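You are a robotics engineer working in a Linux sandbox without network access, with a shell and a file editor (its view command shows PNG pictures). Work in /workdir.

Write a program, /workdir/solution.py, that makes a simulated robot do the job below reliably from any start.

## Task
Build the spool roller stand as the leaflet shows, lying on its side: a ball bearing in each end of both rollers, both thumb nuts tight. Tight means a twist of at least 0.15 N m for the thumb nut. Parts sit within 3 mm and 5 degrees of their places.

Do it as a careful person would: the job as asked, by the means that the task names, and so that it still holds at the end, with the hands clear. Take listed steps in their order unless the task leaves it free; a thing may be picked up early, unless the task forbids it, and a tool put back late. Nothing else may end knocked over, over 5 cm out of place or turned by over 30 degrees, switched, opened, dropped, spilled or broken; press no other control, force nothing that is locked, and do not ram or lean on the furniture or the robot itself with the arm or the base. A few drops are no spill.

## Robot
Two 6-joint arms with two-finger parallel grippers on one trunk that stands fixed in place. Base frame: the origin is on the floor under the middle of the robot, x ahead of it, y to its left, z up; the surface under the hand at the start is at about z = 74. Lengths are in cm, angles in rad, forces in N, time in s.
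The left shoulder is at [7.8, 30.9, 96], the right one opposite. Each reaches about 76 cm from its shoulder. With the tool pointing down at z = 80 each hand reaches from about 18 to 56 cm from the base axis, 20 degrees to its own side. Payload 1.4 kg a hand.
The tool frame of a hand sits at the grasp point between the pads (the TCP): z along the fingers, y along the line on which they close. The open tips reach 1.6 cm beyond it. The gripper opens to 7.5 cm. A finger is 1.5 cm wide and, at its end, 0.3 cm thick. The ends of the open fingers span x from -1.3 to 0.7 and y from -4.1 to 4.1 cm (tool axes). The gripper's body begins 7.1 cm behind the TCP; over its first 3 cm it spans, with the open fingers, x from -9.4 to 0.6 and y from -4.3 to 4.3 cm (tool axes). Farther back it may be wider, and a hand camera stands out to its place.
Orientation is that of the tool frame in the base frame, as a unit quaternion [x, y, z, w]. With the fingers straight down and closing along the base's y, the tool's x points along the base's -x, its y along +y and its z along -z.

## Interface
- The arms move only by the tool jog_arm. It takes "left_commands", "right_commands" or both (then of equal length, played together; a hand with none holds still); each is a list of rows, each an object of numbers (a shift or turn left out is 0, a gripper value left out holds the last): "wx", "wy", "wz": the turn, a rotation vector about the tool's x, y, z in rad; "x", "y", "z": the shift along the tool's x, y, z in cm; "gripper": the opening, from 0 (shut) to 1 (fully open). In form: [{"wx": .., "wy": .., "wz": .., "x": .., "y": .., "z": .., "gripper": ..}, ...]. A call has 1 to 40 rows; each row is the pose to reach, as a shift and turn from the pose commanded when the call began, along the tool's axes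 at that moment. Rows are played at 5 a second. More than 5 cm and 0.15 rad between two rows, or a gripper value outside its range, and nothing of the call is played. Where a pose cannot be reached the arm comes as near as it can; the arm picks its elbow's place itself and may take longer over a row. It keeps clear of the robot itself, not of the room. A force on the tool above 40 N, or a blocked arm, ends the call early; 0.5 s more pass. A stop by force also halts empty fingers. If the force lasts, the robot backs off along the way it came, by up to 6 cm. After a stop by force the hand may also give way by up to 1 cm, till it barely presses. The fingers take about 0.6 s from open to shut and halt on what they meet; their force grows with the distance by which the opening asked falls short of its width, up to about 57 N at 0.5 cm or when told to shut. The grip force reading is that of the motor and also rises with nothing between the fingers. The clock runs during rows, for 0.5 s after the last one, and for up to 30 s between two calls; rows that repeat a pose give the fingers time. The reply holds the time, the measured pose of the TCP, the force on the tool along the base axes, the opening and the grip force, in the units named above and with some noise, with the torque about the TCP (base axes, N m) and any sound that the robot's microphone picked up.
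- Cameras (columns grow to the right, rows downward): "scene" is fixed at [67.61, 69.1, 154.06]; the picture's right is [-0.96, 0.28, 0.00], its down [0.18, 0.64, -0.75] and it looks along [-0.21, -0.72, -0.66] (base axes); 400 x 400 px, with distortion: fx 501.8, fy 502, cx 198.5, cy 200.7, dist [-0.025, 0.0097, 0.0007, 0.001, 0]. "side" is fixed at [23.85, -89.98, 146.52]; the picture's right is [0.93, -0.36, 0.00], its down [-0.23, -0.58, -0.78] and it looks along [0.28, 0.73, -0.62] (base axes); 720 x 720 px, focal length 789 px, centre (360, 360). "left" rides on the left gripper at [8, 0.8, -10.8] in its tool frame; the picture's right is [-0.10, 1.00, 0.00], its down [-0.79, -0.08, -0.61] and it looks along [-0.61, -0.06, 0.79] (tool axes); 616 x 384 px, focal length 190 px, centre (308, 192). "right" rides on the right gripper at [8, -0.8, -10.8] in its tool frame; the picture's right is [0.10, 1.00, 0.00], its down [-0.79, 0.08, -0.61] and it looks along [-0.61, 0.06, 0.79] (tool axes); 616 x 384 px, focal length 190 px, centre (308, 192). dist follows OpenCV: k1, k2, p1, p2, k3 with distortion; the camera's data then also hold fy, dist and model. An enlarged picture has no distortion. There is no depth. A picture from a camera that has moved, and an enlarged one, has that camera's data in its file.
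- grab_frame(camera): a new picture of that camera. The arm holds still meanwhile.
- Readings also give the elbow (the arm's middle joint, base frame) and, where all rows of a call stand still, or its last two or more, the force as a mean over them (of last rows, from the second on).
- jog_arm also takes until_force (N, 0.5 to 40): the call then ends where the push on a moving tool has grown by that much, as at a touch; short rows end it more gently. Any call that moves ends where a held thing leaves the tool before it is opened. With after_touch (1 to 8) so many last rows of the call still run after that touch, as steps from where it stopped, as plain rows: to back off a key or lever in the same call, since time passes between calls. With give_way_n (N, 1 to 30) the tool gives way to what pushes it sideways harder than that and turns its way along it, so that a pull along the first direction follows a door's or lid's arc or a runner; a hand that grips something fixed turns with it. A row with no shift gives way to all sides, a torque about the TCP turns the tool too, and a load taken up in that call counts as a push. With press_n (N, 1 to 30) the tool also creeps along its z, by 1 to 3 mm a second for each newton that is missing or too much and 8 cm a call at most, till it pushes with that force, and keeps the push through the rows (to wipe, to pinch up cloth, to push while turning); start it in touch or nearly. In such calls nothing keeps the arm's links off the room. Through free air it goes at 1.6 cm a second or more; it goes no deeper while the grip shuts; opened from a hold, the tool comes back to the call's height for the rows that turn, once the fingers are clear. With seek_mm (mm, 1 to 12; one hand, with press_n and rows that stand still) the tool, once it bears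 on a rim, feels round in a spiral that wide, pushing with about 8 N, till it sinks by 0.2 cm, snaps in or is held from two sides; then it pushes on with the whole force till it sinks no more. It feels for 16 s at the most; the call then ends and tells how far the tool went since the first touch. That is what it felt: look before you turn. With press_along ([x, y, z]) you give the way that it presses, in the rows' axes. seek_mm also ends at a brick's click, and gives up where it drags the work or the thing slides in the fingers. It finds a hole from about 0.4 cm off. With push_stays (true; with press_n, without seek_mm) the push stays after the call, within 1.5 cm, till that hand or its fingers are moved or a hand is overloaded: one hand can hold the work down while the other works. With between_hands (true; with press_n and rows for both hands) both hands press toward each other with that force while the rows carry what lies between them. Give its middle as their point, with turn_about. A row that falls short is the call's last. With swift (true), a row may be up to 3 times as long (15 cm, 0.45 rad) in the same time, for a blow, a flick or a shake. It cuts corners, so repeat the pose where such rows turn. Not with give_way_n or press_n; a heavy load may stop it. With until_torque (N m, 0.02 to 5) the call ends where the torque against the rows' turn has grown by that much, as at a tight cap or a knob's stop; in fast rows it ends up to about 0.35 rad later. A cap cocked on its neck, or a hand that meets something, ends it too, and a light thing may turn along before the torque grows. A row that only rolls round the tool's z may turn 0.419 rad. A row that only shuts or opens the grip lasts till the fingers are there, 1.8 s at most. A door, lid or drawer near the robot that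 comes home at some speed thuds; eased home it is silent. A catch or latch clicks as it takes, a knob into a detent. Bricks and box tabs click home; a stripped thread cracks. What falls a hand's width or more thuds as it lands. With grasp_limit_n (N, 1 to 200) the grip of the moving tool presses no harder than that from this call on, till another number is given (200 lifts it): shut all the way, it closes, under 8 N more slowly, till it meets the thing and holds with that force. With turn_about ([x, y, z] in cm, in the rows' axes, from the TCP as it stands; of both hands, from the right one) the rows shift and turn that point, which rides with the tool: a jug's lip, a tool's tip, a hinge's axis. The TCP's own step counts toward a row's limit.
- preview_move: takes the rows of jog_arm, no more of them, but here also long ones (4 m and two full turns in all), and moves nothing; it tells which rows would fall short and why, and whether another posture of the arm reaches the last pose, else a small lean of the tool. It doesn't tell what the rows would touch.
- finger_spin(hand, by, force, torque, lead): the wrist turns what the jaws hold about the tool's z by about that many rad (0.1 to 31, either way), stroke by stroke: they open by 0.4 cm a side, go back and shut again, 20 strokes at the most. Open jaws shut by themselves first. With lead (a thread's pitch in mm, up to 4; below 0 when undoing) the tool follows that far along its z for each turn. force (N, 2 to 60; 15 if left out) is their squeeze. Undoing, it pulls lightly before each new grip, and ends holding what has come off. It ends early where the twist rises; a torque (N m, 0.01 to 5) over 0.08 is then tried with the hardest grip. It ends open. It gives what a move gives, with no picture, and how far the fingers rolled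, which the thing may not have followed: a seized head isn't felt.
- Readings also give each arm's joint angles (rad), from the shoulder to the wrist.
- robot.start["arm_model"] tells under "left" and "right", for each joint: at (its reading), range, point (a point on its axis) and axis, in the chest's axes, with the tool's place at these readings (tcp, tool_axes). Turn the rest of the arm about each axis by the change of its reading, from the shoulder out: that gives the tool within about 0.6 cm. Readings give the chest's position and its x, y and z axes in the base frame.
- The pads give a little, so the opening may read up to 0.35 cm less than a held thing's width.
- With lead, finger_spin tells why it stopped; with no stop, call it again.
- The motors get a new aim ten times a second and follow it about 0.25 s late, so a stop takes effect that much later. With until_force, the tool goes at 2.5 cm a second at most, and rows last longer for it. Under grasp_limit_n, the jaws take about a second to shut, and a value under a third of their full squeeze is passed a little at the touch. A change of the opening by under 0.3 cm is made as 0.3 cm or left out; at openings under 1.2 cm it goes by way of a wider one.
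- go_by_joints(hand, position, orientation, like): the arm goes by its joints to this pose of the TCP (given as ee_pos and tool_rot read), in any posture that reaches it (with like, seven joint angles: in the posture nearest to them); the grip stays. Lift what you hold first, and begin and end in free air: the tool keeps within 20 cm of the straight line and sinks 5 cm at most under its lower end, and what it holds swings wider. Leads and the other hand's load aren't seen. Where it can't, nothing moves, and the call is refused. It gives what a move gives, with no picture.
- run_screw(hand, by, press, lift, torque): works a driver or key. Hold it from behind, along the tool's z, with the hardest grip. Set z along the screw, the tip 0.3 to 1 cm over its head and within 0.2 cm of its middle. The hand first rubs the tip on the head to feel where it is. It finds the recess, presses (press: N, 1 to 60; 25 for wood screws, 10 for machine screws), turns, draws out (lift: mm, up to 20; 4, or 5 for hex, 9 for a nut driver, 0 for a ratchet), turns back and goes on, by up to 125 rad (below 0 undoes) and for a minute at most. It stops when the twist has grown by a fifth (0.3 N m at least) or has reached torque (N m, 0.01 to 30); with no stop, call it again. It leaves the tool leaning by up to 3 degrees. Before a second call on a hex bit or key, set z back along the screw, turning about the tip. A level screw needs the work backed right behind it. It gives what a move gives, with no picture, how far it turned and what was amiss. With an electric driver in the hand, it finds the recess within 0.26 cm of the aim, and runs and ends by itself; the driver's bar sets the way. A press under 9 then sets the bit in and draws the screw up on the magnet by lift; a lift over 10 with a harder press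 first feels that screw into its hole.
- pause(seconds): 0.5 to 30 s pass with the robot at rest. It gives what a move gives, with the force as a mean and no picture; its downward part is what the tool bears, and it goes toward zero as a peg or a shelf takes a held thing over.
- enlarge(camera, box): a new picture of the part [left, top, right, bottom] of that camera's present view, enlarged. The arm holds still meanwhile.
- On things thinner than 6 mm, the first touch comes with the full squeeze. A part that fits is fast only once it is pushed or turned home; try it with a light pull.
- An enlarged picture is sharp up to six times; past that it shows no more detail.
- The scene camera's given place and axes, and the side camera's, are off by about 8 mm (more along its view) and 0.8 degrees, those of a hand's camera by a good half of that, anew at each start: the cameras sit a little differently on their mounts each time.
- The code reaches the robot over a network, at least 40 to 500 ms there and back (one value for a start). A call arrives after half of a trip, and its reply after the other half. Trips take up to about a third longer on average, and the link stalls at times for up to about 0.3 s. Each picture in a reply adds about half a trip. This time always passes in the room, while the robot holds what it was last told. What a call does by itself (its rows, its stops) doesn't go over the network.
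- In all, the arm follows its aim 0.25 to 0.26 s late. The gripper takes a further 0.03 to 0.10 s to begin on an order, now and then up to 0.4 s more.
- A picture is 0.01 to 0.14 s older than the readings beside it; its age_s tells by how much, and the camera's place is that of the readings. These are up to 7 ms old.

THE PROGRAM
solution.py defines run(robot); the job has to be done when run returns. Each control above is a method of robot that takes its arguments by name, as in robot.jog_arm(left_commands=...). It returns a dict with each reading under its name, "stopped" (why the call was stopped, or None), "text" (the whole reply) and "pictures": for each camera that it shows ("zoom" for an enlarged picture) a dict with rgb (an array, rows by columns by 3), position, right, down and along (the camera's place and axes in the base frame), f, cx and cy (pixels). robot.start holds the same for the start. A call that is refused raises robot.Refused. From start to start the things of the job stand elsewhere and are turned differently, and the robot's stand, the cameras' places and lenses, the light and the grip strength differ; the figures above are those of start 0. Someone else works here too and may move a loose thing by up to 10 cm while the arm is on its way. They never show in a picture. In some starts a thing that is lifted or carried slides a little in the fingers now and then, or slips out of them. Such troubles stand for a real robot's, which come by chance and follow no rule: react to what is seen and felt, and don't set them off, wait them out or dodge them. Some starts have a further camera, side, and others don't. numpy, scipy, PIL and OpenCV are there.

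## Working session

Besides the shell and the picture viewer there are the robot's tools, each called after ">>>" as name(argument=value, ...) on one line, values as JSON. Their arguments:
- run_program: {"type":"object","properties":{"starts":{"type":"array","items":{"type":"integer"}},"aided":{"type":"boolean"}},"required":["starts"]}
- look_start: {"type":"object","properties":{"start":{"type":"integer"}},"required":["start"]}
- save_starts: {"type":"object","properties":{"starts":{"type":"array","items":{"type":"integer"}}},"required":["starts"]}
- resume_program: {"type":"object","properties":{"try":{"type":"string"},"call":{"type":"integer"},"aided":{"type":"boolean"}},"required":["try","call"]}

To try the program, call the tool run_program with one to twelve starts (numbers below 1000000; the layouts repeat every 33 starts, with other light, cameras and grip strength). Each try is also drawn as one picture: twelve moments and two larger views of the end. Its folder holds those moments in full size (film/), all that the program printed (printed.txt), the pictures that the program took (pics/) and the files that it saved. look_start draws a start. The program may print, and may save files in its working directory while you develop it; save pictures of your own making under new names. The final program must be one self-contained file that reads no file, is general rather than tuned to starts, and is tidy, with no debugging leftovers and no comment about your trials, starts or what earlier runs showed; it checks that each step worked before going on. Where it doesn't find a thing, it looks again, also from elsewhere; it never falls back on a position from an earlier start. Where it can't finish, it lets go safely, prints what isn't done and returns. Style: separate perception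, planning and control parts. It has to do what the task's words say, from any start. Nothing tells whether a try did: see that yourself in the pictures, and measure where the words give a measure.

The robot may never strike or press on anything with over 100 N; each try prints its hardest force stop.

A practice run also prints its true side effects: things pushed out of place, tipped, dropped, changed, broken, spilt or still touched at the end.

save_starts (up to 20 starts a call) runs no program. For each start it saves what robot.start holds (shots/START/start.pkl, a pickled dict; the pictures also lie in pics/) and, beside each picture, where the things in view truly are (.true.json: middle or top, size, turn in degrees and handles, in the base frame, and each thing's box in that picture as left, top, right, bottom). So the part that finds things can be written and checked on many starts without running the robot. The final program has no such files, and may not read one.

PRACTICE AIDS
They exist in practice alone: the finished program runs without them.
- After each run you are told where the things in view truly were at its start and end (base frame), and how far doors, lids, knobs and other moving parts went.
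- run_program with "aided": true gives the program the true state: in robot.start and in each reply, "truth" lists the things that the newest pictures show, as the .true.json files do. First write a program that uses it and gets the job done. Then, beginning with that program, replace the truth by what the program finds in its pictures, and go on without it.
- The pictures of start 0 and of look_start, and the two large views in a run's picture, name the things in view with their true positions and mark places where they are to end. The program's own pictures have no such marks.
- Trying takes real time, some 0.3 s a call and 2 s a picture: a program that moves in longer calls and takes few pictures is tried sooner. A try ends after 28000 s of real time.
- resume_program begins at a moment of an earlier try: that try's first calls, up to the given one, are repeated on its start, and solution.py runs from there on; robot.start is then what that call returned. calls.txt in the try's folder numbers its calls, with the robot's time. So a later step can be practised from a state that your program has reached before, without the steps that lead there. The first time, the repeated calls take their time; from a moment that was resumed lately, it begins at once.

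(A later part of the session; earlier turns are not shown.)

View /workdir/view/x.png

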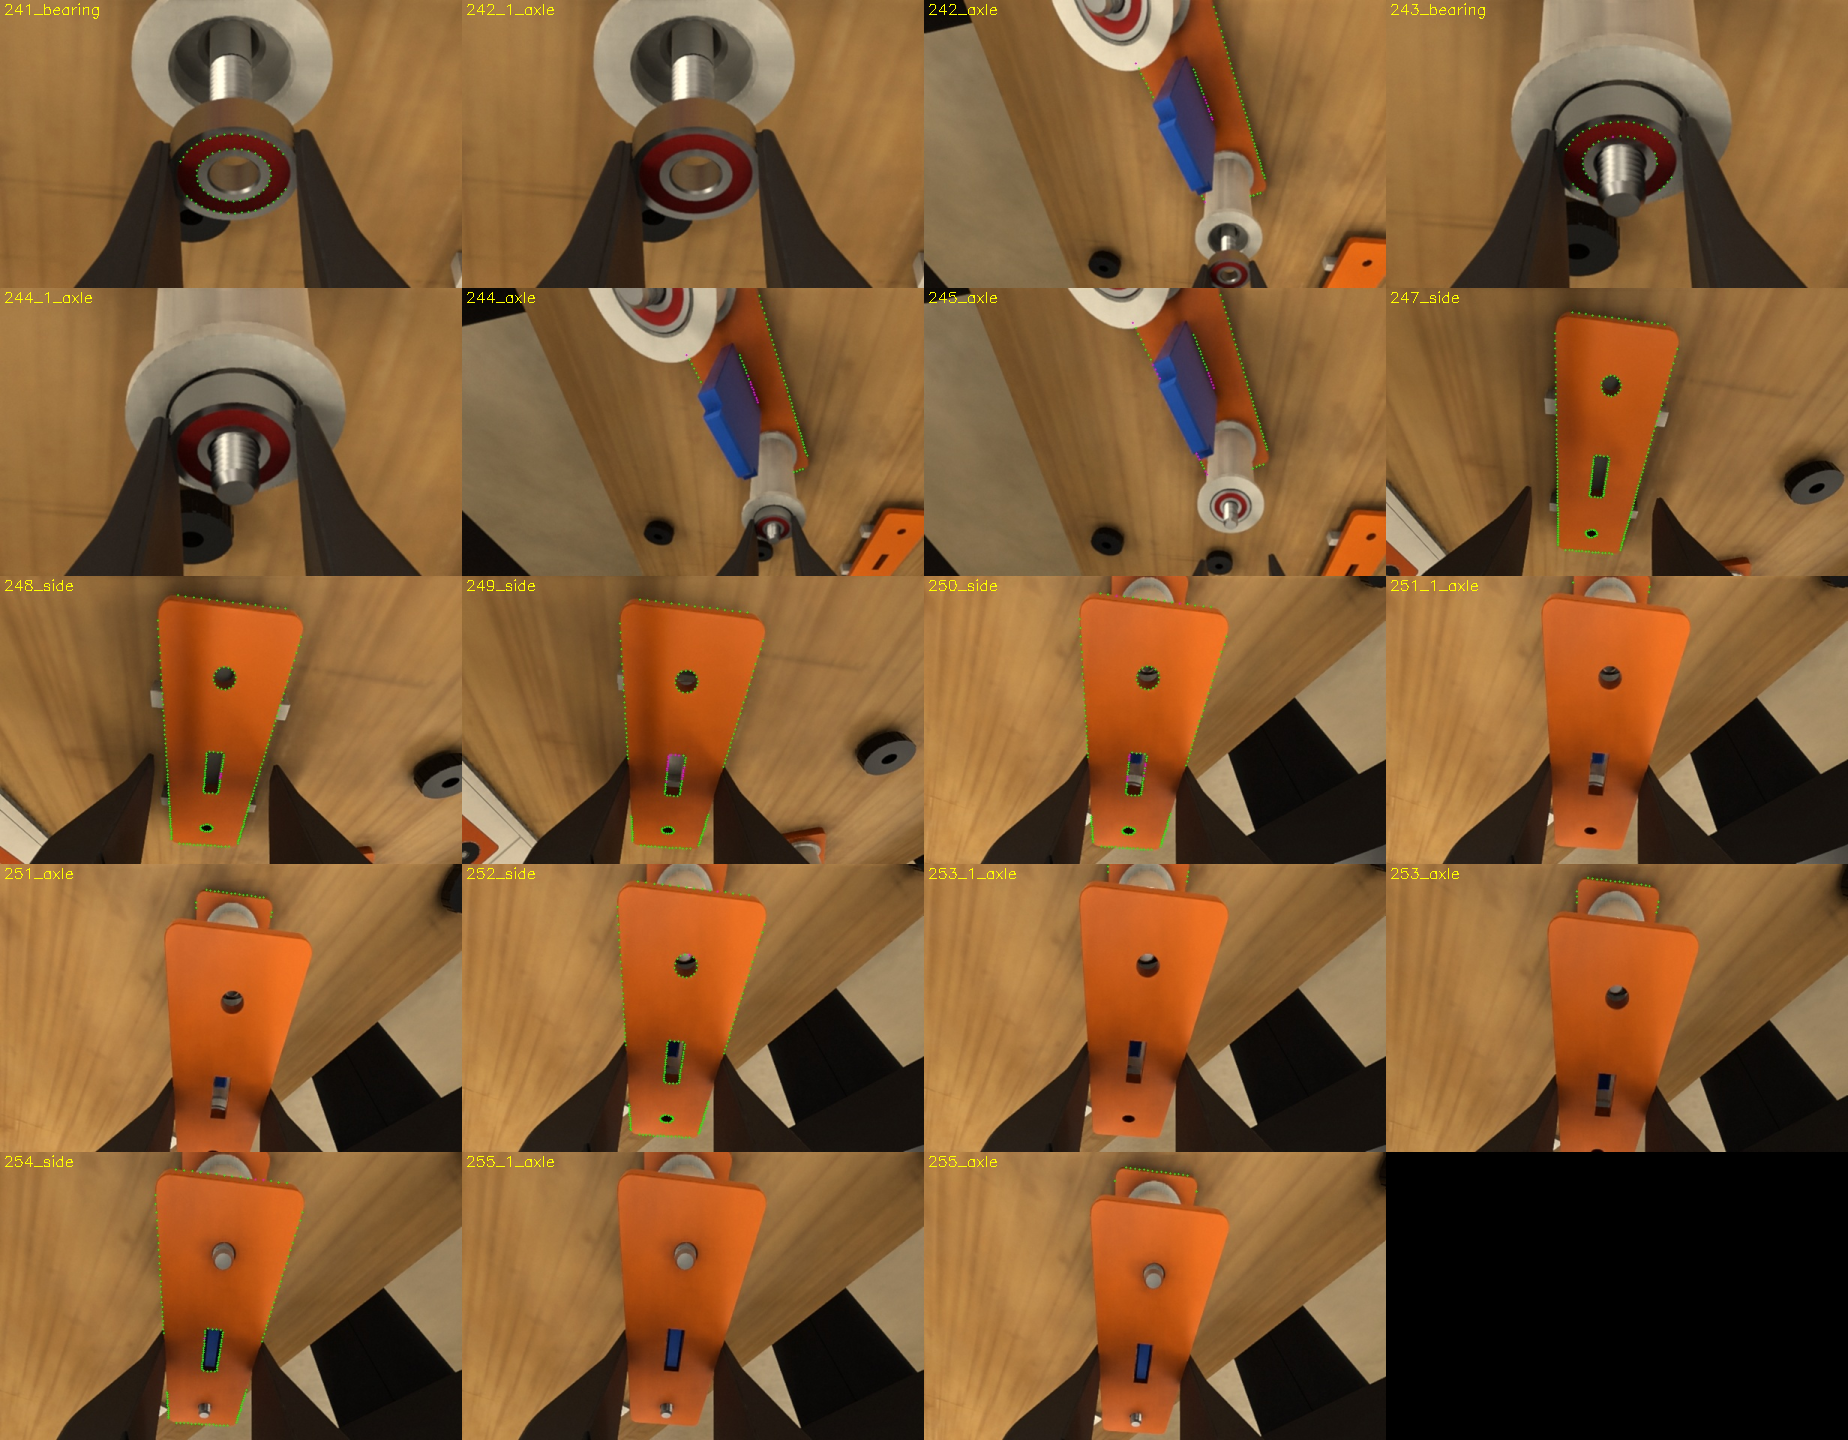

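```bash
cd /workdir && wc -l src/*.py dev/*.py solution.py && ls runs | tail -30
```

```text
   108 src/a_base.py
   342 src/b_shapes.py
    88 src/b_zchain.py
   257 src/c_vision.py
   151 src/d_belief.py
   198 src/e_eye.py
   209 src/f_plan.py
    73 src/g_arm.py
    95 src/h_job.py
   148 src/i_hands.py
     4 dev/build.py
    18 dev/dims0.py
    62 dev/dims1.py
     9 dev/dims2.py
    48 dev/ex.py
     9 dev/fric.py
   101 dev/h.py
    36 dev/kin.py
    19 dev/mont.py
    12 dev/montage.py
  1669 dev/sol.py
    21 dev/t1.py
    17 dev/t2.py
    52 dev/t3.py
    35 dev/t4.py
    60 dev/t5.py
    19 dev/t6.py
    11 dev/t7.py
    42 dev/viz.py
    20 solution.py
  3933 total
003_start0
004_start4
005_start4
006_start4
007_start1
007_start19
007_start3
008_start10
009_start0
009_start10
009_start11
009_start21
009_start23
009_start28
009_start4
009_start8
010_start10
011_start10
012_start10
013_start10
014_start10
015_start10
016_start10
017_start10
018_start10
```

```bash
cd /workdir && cat src/a_base.py src/b_shapes.py src/b_zchain.py
```

```text
"""Builds the spool roller stand with two soft arms that are guided by their hand cameras.

The file has five parts: geometry, perception, planning, control and the job itself.
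Lengths are in cm, angles in rad, and poses are 4 x 4 matrices.
"""
import itertools
from dataclasses import dataclass, replace

import cv2
import numpy as np
from scipy.linalg import block_diag
from scipy.spatial import ConvexHull
from scipy.spatial.transform import Rotation

# ======================================================================================
# Geometry
# ======================================================================================

UP = np.array([0.0, 0.0, 1.0])
HANDS = ("left", "right")
DEG = np.pi / 180


def unit(v):
    v = np.asarray(v, float)
    return v / np.maximum(np.linalg.norm(v, axis=-1, keepdims=True), 1e-12)


def norm(v):
    return float(np.linalg.norm(v))


def wrap(angle, period=2 * np.pi):
    return (angle + period / 2) % period - period / 2


def rot(vector):
    return cv2.Rodrigues(np.asarray(vector, float))[0]


def rot_z(angle):
    return rot([0.0, 0.0, angle])


def rot_vector(matrix):
    return Rotation.from_matrix(matrix).as_rotvec()


def nearest_rotation(matrix):
    return Rotation.from_matrix(matrix).as_matrix()


def turn_between(a, b):
    """The smallest rotation that takes direction a to direction b."""
    a, b = unit(a), unit(b)
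    axis = np.cross(a, b)
    return rot(unit(axis) * np.arctan2(norm(axis), a @ b))


def angle_between(a, b):
    return float(np.arccos(np.clip(unit(a) @ unit(b), -1, 1)))


def pose(position=(0, 0, 0), rotation=None):
    result = np.eye(4)
    result[:3, 3] = position
    if rotation is not None:
        result[:3, :3] = rotation
    return result


def inv(p):
    return pose(-p[:3, :3].T @ p[:3, 3], p[:3, :3].T)


def apply(p, points):
    return np.asarray(points, float) @ p[:3, :3].T + p[:3, 3]


def shifted(p, shift):
    return pose(p[:3, 3] + shift, p[:3, :3])


def difference(a, b):
    """Shift and turn from pose a to pose b, in the axes of a."""
    step = inv(a) @ b
    return np.r_[step[:3, 3], rot_vector(step[:3, :3])]


def stepped(p, step):
    return p @ pose(step[:3], rot(step[3:]))


def blend(a, b, share):
    return stepped(a, difference(a, b) * share)


def heading(p):
    return float(np.arctan2(p[1, 0], p[0, 0]))


def lean(p):
    return angle_between(p[:3, 2], UP)


def upright(p):
    """The same pose with its z axis turned to the vertical."""
    return pose(p[:3, 3], turn_between(p[:3, 2], UP) @ p[:3, :3])


# ======================================================================================
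# Geometry: the shapes of the parts, each with its origin in the middle of its underside
# ======================================================================================

TOP, BOTTOM = (0, 90), (0, -90)


@dataclass
class Edges:
    """Points on edges, with the way the edge runs and the way a colour channel rises across it."""
    points: np.ndarray
    tangents: np.ndarray
    rising: np.ndarray
    channels: np.ndarray
    weights: np.ndarray

    @staticmethod
    def of(points, tangents, rising, channel, weight=1.0):
        count = len(points)
        return Edges(points, np.broadcast_to(tangents, (count, 3)), np.broadcast_to(rising, (count, 3)),
                     np.full(count, CHANNEL_INDEX[channel]), np.full(count, float(weight)))

    @staticmethod
    def join(pieces):
        return Edges(*(np.concatenate([getattr(p, name) for p in pieces]) for name in Edges.__annotations__))

    def subset(self, keep):
        return Edges(*(getattr(self, name)[keep] for name in Edges.__annotations__))

    def moved(self, where):
        turn = where[:3, :3].T
        return Edges(apply(where, self.points), self.tangents @ turn, self.rising @ turn, self.channels, self.weights)


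@dataclass
class Block:
    """A convex solid: the planes of its faces, and points spread over its skin."""
    normals: np.ndarray
    offsets: np.ndarray
    skin: np.ndarray

    @staticmethod
    def box(low, high):
        grid = np.array(list(itertools.product(*(spaced(a, b) for a, b in zip(low, high)))))
        skin = grid[np.any(np.isclose(grid, low) | np.isclose(grid, high), axis=1)]
        return Block(np.vstack([np.eye(3), -np.eye(3)]), np.r_[high, -np.asarray(low, float)], skin)

    @staticmethod
    def column(radius, bottom, top, centre=(0, 0), sides=16):
        normals = radial(np.arange(sides) * 2 * np.pi / sides)
        offsets = normals[:, :2] @ centre + radius * np.cos(np.pi / sides)
        skin = np.vstack([circle(radius, z, centre, int(6 + 8 * radius))[0] for z in spaced(bottom, top)])
        return Block(np.vstack([normals, UP, -UP]), np.r_[offsets, top, -bottom], skin)

    @staticmethod
    def hull(corners):
        planes = np.unique(ConvexHull(corners).equations.round(6), axis=0)
        return Block(planes[:, :3], -planes[:, 3], np.array(corners, float))

    def grown(self, margin):
        return Block(self.normals, self.offsets + margin, self.skin)

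    def moved(self, where):
        normals = self.normals @ where[:3, :3].T
        return Block(normals, self.offsets + normals @ where[:3, 3], apply(where, self.skin))

    def distance(self, points):
        """A lower bound of each point's distance, below zero inside."""
        return (points @ self.normals.T - self.offsets).max(-1)

    def blocks(self, eye, points):
        """Whether the solid lies between the eye and each point."""
        room = self.offsets - 0.015 - self.normals @ eye
        rate = (points - eye) @ self.normals.T
        share = room / np.where(np.abs(rate) < 1e-9, 1e-9, rate)
        enter = np.where(rate < 0, share, 0).max(-1)
        leave = np.where(rate >= 0, share, 1).min(-1)
        return enter < leave


def spaced(low, high, spacing=0.7):
    return np.linspace(low, high, 1 + int(np.ceil((high - low) / spacing)))


def radial(angles):
    return np.stack([np.cos(angles), np.sin(angles), np.zeros_like(angles)], -1)


def circle(radius, height, centre=(0, 0), count=48):
    """A level circle as its points and their outward directions."""
    outward = radial((np.arange(count) + 0.5) * 2 * np.pi / count)
    return outward * radius + [centre[0], centre[1], height], outward


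def rectangle(half_x, half_y, height, corner=0.1, spacing=0.25):
    """The straight sides of a level rectangle as their points and outward directions."""
    points, outward = [], []
    for axis, sign in itertools.product((0, 1), (-1, 1)):
        half = (half_x, half_y)
        reach = half[1 - axis] - corner
        side = np.full((max(3, int(2 * reach / spacing)), 3), float(height))
        side[:, axis], side[:, 1 - axis] = sign * half[axis], np.linspace(-reach, reach, len(side))
        points.append(side)
        outward.append(np.tile(sign * np.eye(3)[axis], (len(side), 1)))
    return np.vstack(points), np.vstack(outward)


def facing(eye, points, normals):
    return np.einsum("ni,ni->n", unit(eye - points), np.broadcast_to(normals, points.shape))


def marking(eye, outline, channel, inward=True, weight=1.0, face=UP):
    """An outline on a level face, across which the channel rises inward or outward."""
    points, outward = outline
    edges = Edges.of(points, np.cross(UP, outward), -outward if inward else outward, channel, weight)
    return edges.subset(facing(eye, points, face) > 0.1)


def rim(eye, outline, slopes, channel, sign=1, weight=1.0):
    """Those parts of a rim that stand out against what lies behind.

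    slopes tells how many degrees the normals of the rim's two faces point above the level.
    """
    points, outward = outline
    first, second = (outward * np.cos(s * DEG) + UP * np.sin(s * DEG) for s in slopes)
    edges = Edges.of(points, np.cross(UP, outward), -sign * unit(first + second), channel, weight)
    return edges.subset(facing(eye, points, first) * facing(eye, points, second) < 0)


def flanks(eye, radius, bottom, top, channel, centre=(0, 0), sign=1, weight=1.0, spacing=0.2):
    """The two lines along which an upright cylinder ends for the eye."""
    away = eye[:2] - centre
    bearing, spread = np.arctan2(away[1], away[0]), np.arccos(min(1.0, radius / max(norm(away), 1e-6)))
    heights = np.linspace(bottom, top, max(3, int((top - bottom) / spacing)))
    outward = np.repeat(radial(np.array([bearing - spread, bearing + spread])), len(heights), axis=0)
    points = outward * radius + [centre[0], centre[1], 0] + np.tile(heights, 2)[:, None] * UP
    return Edges.of(points, UP, -sign * outward, channel, weight).subset(np.full(len(points), spread > 0.5))


def box_outline(eye, low, high, channel, skip=None, spacing=0.15):
    """The silhouette of a box, without the edges of the face whose normal is skip."""
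    pieces = []
    for axis, signs in itertools.product(range(3), itertools.product((-1, 1), repeat=2)):
        others = [k for k in range(3) if k != axis]
        normals = [sign * np.eye(3)[k] for k, sign in zip(others, signs)]
        if skip is not None and any(n @ skip > 0.5 for n in normals):
            continue
        points = np.zeros((max(2, int((high[axis] - low[axis]) / spacing)), 3))
        points[:, axis] = np.linspace(low[axis] + 0.12, high[axis] - 0.12, len(points))
        for k, sign in zip(others, signs):
            points[:, k] = high[k] if sign > 0 else low[k]
        edges = Edges.of(points, np.eye(3)[axis], -normals[0] - normals[1], channel)
        pieces.append(edges.subset(facing(eye, points, normals[0]) * facing(eye, points, normals[1]) < 0))
    return Edges.join(pieces)


class Shape:
    """What all parts have: solids, the edges that an eye sees, and the turns that leave them the same."""
    name: str
    height: float
    solids: list
    rests = (0.0,)                # heights above the bench at which it may be found
    symmetry = np.pi              # the smallest turn that changes nothing; 0 for a round part
    fit_error = (0.015, 0.002)    # how well its edges can give its place and its attitude

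    def edges(self, eye):
        raise NotImplementedError

    def skin(self):
        return np.vstack([solid.skin for solid in self.solids])

    def solids_at(self, where, margin=0.0):
        return [solid.grown(margin).moved(where) for solid in self.solids]

    def against_background(self, eye, edges, solids):
        behind = edges.points + unit(edges.points - eye) * 30
        return edges.subset(~np.any([solid.blocks(eye, behind) for solid in solids], axis=0))


class Plate(Shape):
    length, width, thickness = 15.0, 5.0, 0.8
    slot = (3.07, 0.87)
    axles = ((-5.2, 0.0), (5.2, 0.0))
    slab = Block.box((-7.5, -2.5, 0), (7.5, 2.5, 0.8))

    def slab_edges(self, eye):
        top, bottom = (rectangle(self.length / 2, self.width / 2, z, 0.6) for z in (self.thickness, 0))
        slot = rectangle(self.slot[0] / 2, self.slot[1] / 2, self.thickness, 0.12, 0.15)
        return [rim(eye, top, TOP, "orange"), rim(eye, bottom, BOTTOM, "orange", weight=0.6),
                marking(eye, slot, "bright", inward=False)]


class SidePlate(Plate):
    name, height, rests = "side plate", 0.8, (1.2, 0.0)
    hole_radius = 0.436
    solids = [Plate.slab]

    def edges(self, eye):
        holes = [marking(eye, circle(self.hole_radius, self.height, c, 16), "bright", False) for c in self.axles]
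        return Edges.join(self.slab_edges(eye) + holes)


class AxlePlate(Plate):
    name, height = "axle plate", 10.15
    thread, radius, chamfer = 8.6, 0.4, 0.13
    solids = [Plate.slab] + [Block.column(0.38, 0.8, 10.0, c) for c in Plate.axles]

    def tip_edges(self, eye):
        pieces = []
        for centre in self.axles:
            shoulder = self.height - self.chamfer
            pieces += [flanks(eye, self.radius, self.thread + 0.3, shoulder - 0.05, "steel", centre, spacing=0.12),
                       rim(eye, circle(self.radius, shoulder, centre, 32), (0, 45), "steel"),
                       rim(eye, circle(self.radius - self.chamfer, self.height, centre, 24), (45, 90), "steel")]
        return pieces

    def edges(self, eye):
        return Edges.join(self.slab_edges(eye) + self.tip_edges(eye))


class Bearing(Shape):
    name, height, rests, symmetry = "bearing", 0.7, (1.6, 0.0), 0
    fit_error = (0.03, 0.015)
    radius = 1.1
    seal = (0.617, 0.933)
    solids = [Block.column(1.1, 0, 0.7)]

    def edges(self, eye):
        return Edges.join([marking(eye, circle(self.seal[1], self.height), "red"),
                           marking(eye, circle(self.seal[0], self.height, count=32), "red", inward=False)])


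class Roller(Shape):
    name, height, symmetry = "roller", 7.4, 0
    fit_error = (0.03, 0.004)
    radius, flange_radius, flange, mouth = 1.5, 1.9, 0.3, 1.2
    solids = [Block.column(1.5, 0, 7.4), Block.column(1.9, 0, 0.3), Block.column(1.9, 7.1, 7.4)]

    def edges(self, eye):
        pieces = [flanks(eye, self.radius, self.flange + 0.2, self.height - self.flange - 0.2, "pale"),
                  marking(eye, circle(self.mouth, self.height, count=40), "bright", inward=False)]
        for bottom in (0, self.height - self.flange):
            for z, face in ((bottom, BOTTOM), (bottom + self.flange, TOP)):
                edges = rim(eye, circle(self.flange_radius, z, count=64), face, "pale")
                pieces.append(self.against_background(eye, edges, self.solids[:1]))
        return Edges.join(pieces)


class Brace(Shape):
    name, height, rests = "cross brace", 9.1, (0.5,)
    fit_error = (0.03, 0.006)
    width, thickness = 4.2, 0.8
    tab_width, tab = 3.0, 0.7
    solids = [Block.box((-2.1, -0.4, 0.7), (2.1, 0.4, 8.4)), Block.box((-1.5, -0.4, 0.1), (1.5, 0.4, 9.0))]

    def edges(self, eye):
        x, y, tab_x = self.width / 2, self.thickness / 2, self.tab_width / 2
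        edges = Edges.join([box_outline(eye, (-x, -y, self.tab), (x, y, self.height - self.tab), "blue"),
                            box_outline(eye, (-tab_x, -y, self.height - self.tab), (tab_x, y, self.height - 0.08),
                                        "blue", skip=-UP)])
        return self.against_background(eye, edges, [solid.grown(-0.05) for solid in self.solids])


class Nut(Shape):
    name, height, symmetry = "thumb nut", 1.4, 0
    fit_error = (0.04, 0.02)
    radius, boss, bore = 1.4, 0.4, 0.43
    solids = [Block.column(1.4, 0.4, 1.4), Block.column(0.7, 0, 0.4)]

    def edges(self, eye):
        return Edges.join([rim(eye, circle(self.radius, self.height, count=64), TOP, "dark"),
                           rim(eye, circle(self.radius, self.boss, count=64), BOTTOM, "dark"),
                           flanks(eye, self.radius + 0.03, self.boss + 0.1, self.height - 0.1, "dark", weight=0.5),
                           marking(eye, circle(self.bore, self.height, count=16), "dark")])


SIDE_PLATE, AXLE_PLATE, BEARING, ROLLER, BRACE, NUT = SidePlate(), AxlePlate(), Bearing(), Roller(), Brace(), Nut()


class Stand(AxlePlate):
    """The axle plate with the parts that are on it so far."""

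    def __init__(self, parts=()):
        self.parts = list(parts)
        self.solids = AXLE_PLATE.solids + [s for shape, seat in self.parts for s in shape.solids_at(seat)]

    def edges(self, eye):
        pieces = self.slab_edges(eye)
        shapes = [shape for shape, _ in self.parts]
        if ROLLER not in shapes:
            pieces += self.tip_edges(eye)
        for shape, seat in self.parts:
            if shape is SIDE_PLATE:
                pieces += [edges.moved(seat) for edges in shape.slab_edges(apply(inv(seat), eye))[:2]]
        return Edges.join(pieces)


class FingerOutline(Shape):
    """The fingers as their own camera sees them, dark against the bench; the origin is the TCP."""
    solids = []
    lines = (((0.51, 0.06, 1.45), (0.56, 0.16, 1.45), (0, 0, 1), 3),          # from, to, way out, points
             ((0.54, 0.35, 1.06), (0.55, 0.77, -1.32), (0, 1, 0), 20),
             ((0.59, 1.01, -1.95), (0.61, 1.73, -3.7), (0, 1, 0), 16),
             ((0.32, 0.0, 1.47), (-0.38, 0.0, 1.47), (0, -1, 0), 6),
             ((-0.96, 0.0, 1.12), (-2.85, 0.0, -1.47), (0, -1, 0), 16))

    def __init__(self, opening):
        self.opening = opening

    def edges(self, eye):
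        pieces = []
        for side, (first, last, way_out, count) in itertools.product((-1, 1), self.lines):
            if way_out[1] < 0 and side * eye[1] > self.opening / 2 - 0.3:
                continue
            mirror = np.array([1, side, 1])
            points = (np.linspace(first, last, count) + [0, self.opening / 2, 0]) * mirror
            pieces.append(Edges.of(points, unit(points[-1] - points[0]), way_out * mirror, "bright",
                                   3 if way_out[2] else 1))
        return Edges.join(pieces)


FINGERTIPS = np.array([0.0, 0.0, 1.2])
FINGER_SECTIONS = ((1.6, -0.7, 0.6, 0.3), (-1.5, -3.2, 0.7, 0.8), (-4.7, -8.5, 0.7, 2.2), (-7.1, -9.5, 0.7, 2.8))
GRIPPER_BODY = Block.box((-9.4, -4.6, -14), (0.7, 4.6, -6.8))
HAND_CAMERA = Block.box((0, -2.8, -14), (10.5, 2.8, -8.8))
WRIST = Block.box((-16, -4.5, -28), (0, 4.5, -13))


def finger_corners(section, side):
    z, back, front, thickness = section
    return [(x, side * y, z) for x in (back, front) for y in (0, thickness)]


FINGERS = {side: [Block.hull(finger_corners(a, side) + finger_corners(b, side))
                  for a, b in itertools.pairwise(FINGER_SECTIONS)] for side in (-1, 1)}


def gripper_solids(opening):
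    """The fingers and their body, in the tool's axes."""
    return [solid.moved(pose((0, side * opening / 2, 0))) for side in (-1, 1) for solid in FINGERS[side]] + [GRIPPER_BODY]


# ======================================================================================
# Geometry: the arms
# ======================================================================================

def skew(v):
    return np.cross(np.eye(3), v)


def poses(positions, rotations):
    """Like pose, for any number of them."""
    result = np.zeros(np.shape(rotations)[:-2] + (4, 4))
    result[..., :3, :3], result[..., :3, 3], result[..., 3, 3] = rotations, positions, 1
    return result


class Chain:
    """The kinematics of one arm as its readings describe it; all methods take whole batches."""

    def __init__(self, start, hand):
        model = start["arm_model"][hand]
        chest = pose(start["chest position"], nearest_rotation(np.transpose(start["chest axes"])))
        used = [i for i, (low, high) in enumerate(model["range"]) if high > low]
        self.home = np.array(model["at"])[used]
        self.low, self.high = np.array(model["range"])[used].T
        self.points = apply(chest, np.array(model["point"])[used])
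        self.axes = unit(np.array(model["axis"])[used] @ chest[:3, :3].T)
        self.tool = chest @ pose(model["tcp"], nearest_rotation(np.transpose(model["tool_axes"])))
        self.shoulder = self.points[0]
        self.generators = np.zeros((len(used), 4, 4))
        for generator, axis, point in zip(self.generators, self.axes, self.points):
            generator[:3, :3], generator[:3, 3] = skew(axis), np.cross(point, axis)

    def links(self, joints):
        """How each link has moved from its home; the links are the first axis of the result."""
        turns = np.moveaxis(np.asarray(joints) - self.home, -1, 0)[..., None, None]
        steps = [np.eye(4) + np.sin(t) * g + (1 - np.cos(t)) * (g @ g) for t, g in zip(turns, self.generators)]
        return np.array(list(itertools.accumulate(steps, np.matmul)))

    def forward(self, joints):
        return self.links(joints)[-1] @ self.tool

    def motion(self, joints):
        """The tool's pose, and the shift and turn that each joint gives the tool's point."""
        links = self.links(joints)
        tool = links[-1] @ self.tool
        axes = np.einsum("j...ab,jb->j...a", links[..., :3, :3], self.axes)
        points = np.einsum("j...ab,jb->j...a", links[..., :3, :3], self.points) + links[..., :3, 3]
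        return tool, np.moveaxis(np.concatenate([np.cross(axes, tool[..., :3, 3] - points), axes], -1), 0, -1)

    def bearing(self, points):
        away = np.asarray(points)[..., :2] - self.shoulder[:2]
        return np.arctan2(away[..., 1], away[..., 0])

    def seed(self, targets):
        """The home posture, swung round to each target and rolled like it."""
        joints = np.tile(self.home, (len(targets), 1))
        swing = wrap(self.bearing(targets[:, :3, 3]) - self.bearing(self.tool[:3, 3]))
        joints[:, 0] += swing * np.sign(self.axes[0, 2])
        turn = np.swapaxes(self.forward(joints)[:, :3, :3], 1, 2) @ targets[:, :3, :3]
        roll = np.arctan2(turn[:, 1, 0] - turn[:, 0, 1], turn[:, 0, 0] + turn[:, 1, 1])
        joints[:, -1] = wrap(joints[:, -1] + roll * np.sign(self.axes[-1] @ self.tool[:3, 2]))
        return joints

    def inverse(self, targets, seed=None):
        """The joints for each target, whatever their limits, and whether they do reach it."""
        batch = np.reshape(targets, (-1, 4, 4))
        joints = self.seed(batch) if seed is None else np.array(np.broadcast_to(seed, (len(batch), 6)))
        scale = np.array([1, 1, 1, 20, 20, 20])
        busy = np.arange(len(batch))
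        for _ in range(25):
            tool, motion = self.motion(joints[busy])
            turn = Rotation.from_matrix(batch[busy, :3, :3] @ np.swapaxes(tool[:, :3, :3], 1, 2)).as_rotvec()
            miss = np.hstack([batch[busy, :3, 3] - tool[:, :3, 3], turn]) * scale
            off = np.abs(miss).max(1) > 1e-3
            busy, miss, motion = busy[off], miss[off], motion[off] * scale[:, None]
            if not len(busy):
                break
            back = np.swapaxes(motion, 1, 2)
            step = np.linalg.solve(back @ motion + 0.3 * np.eye(6), back @ miss[..., None])[..., 0]
            joints[busy] += step / np.maximum(1, np.abs(step).max(1, keepdims=True) / 0.4)
        shape = np.shape(targets)[:-2]
        return joints.reshape(shape + (6,)), ~np.isin(np.arange(len(batch)), busy).reshape(shape)

    def room(self, joints):
        """How far the joint that is nearest to a limit is from it."""
        return np.minimum(joints - self.low, self.high - joints).min(-1)
```

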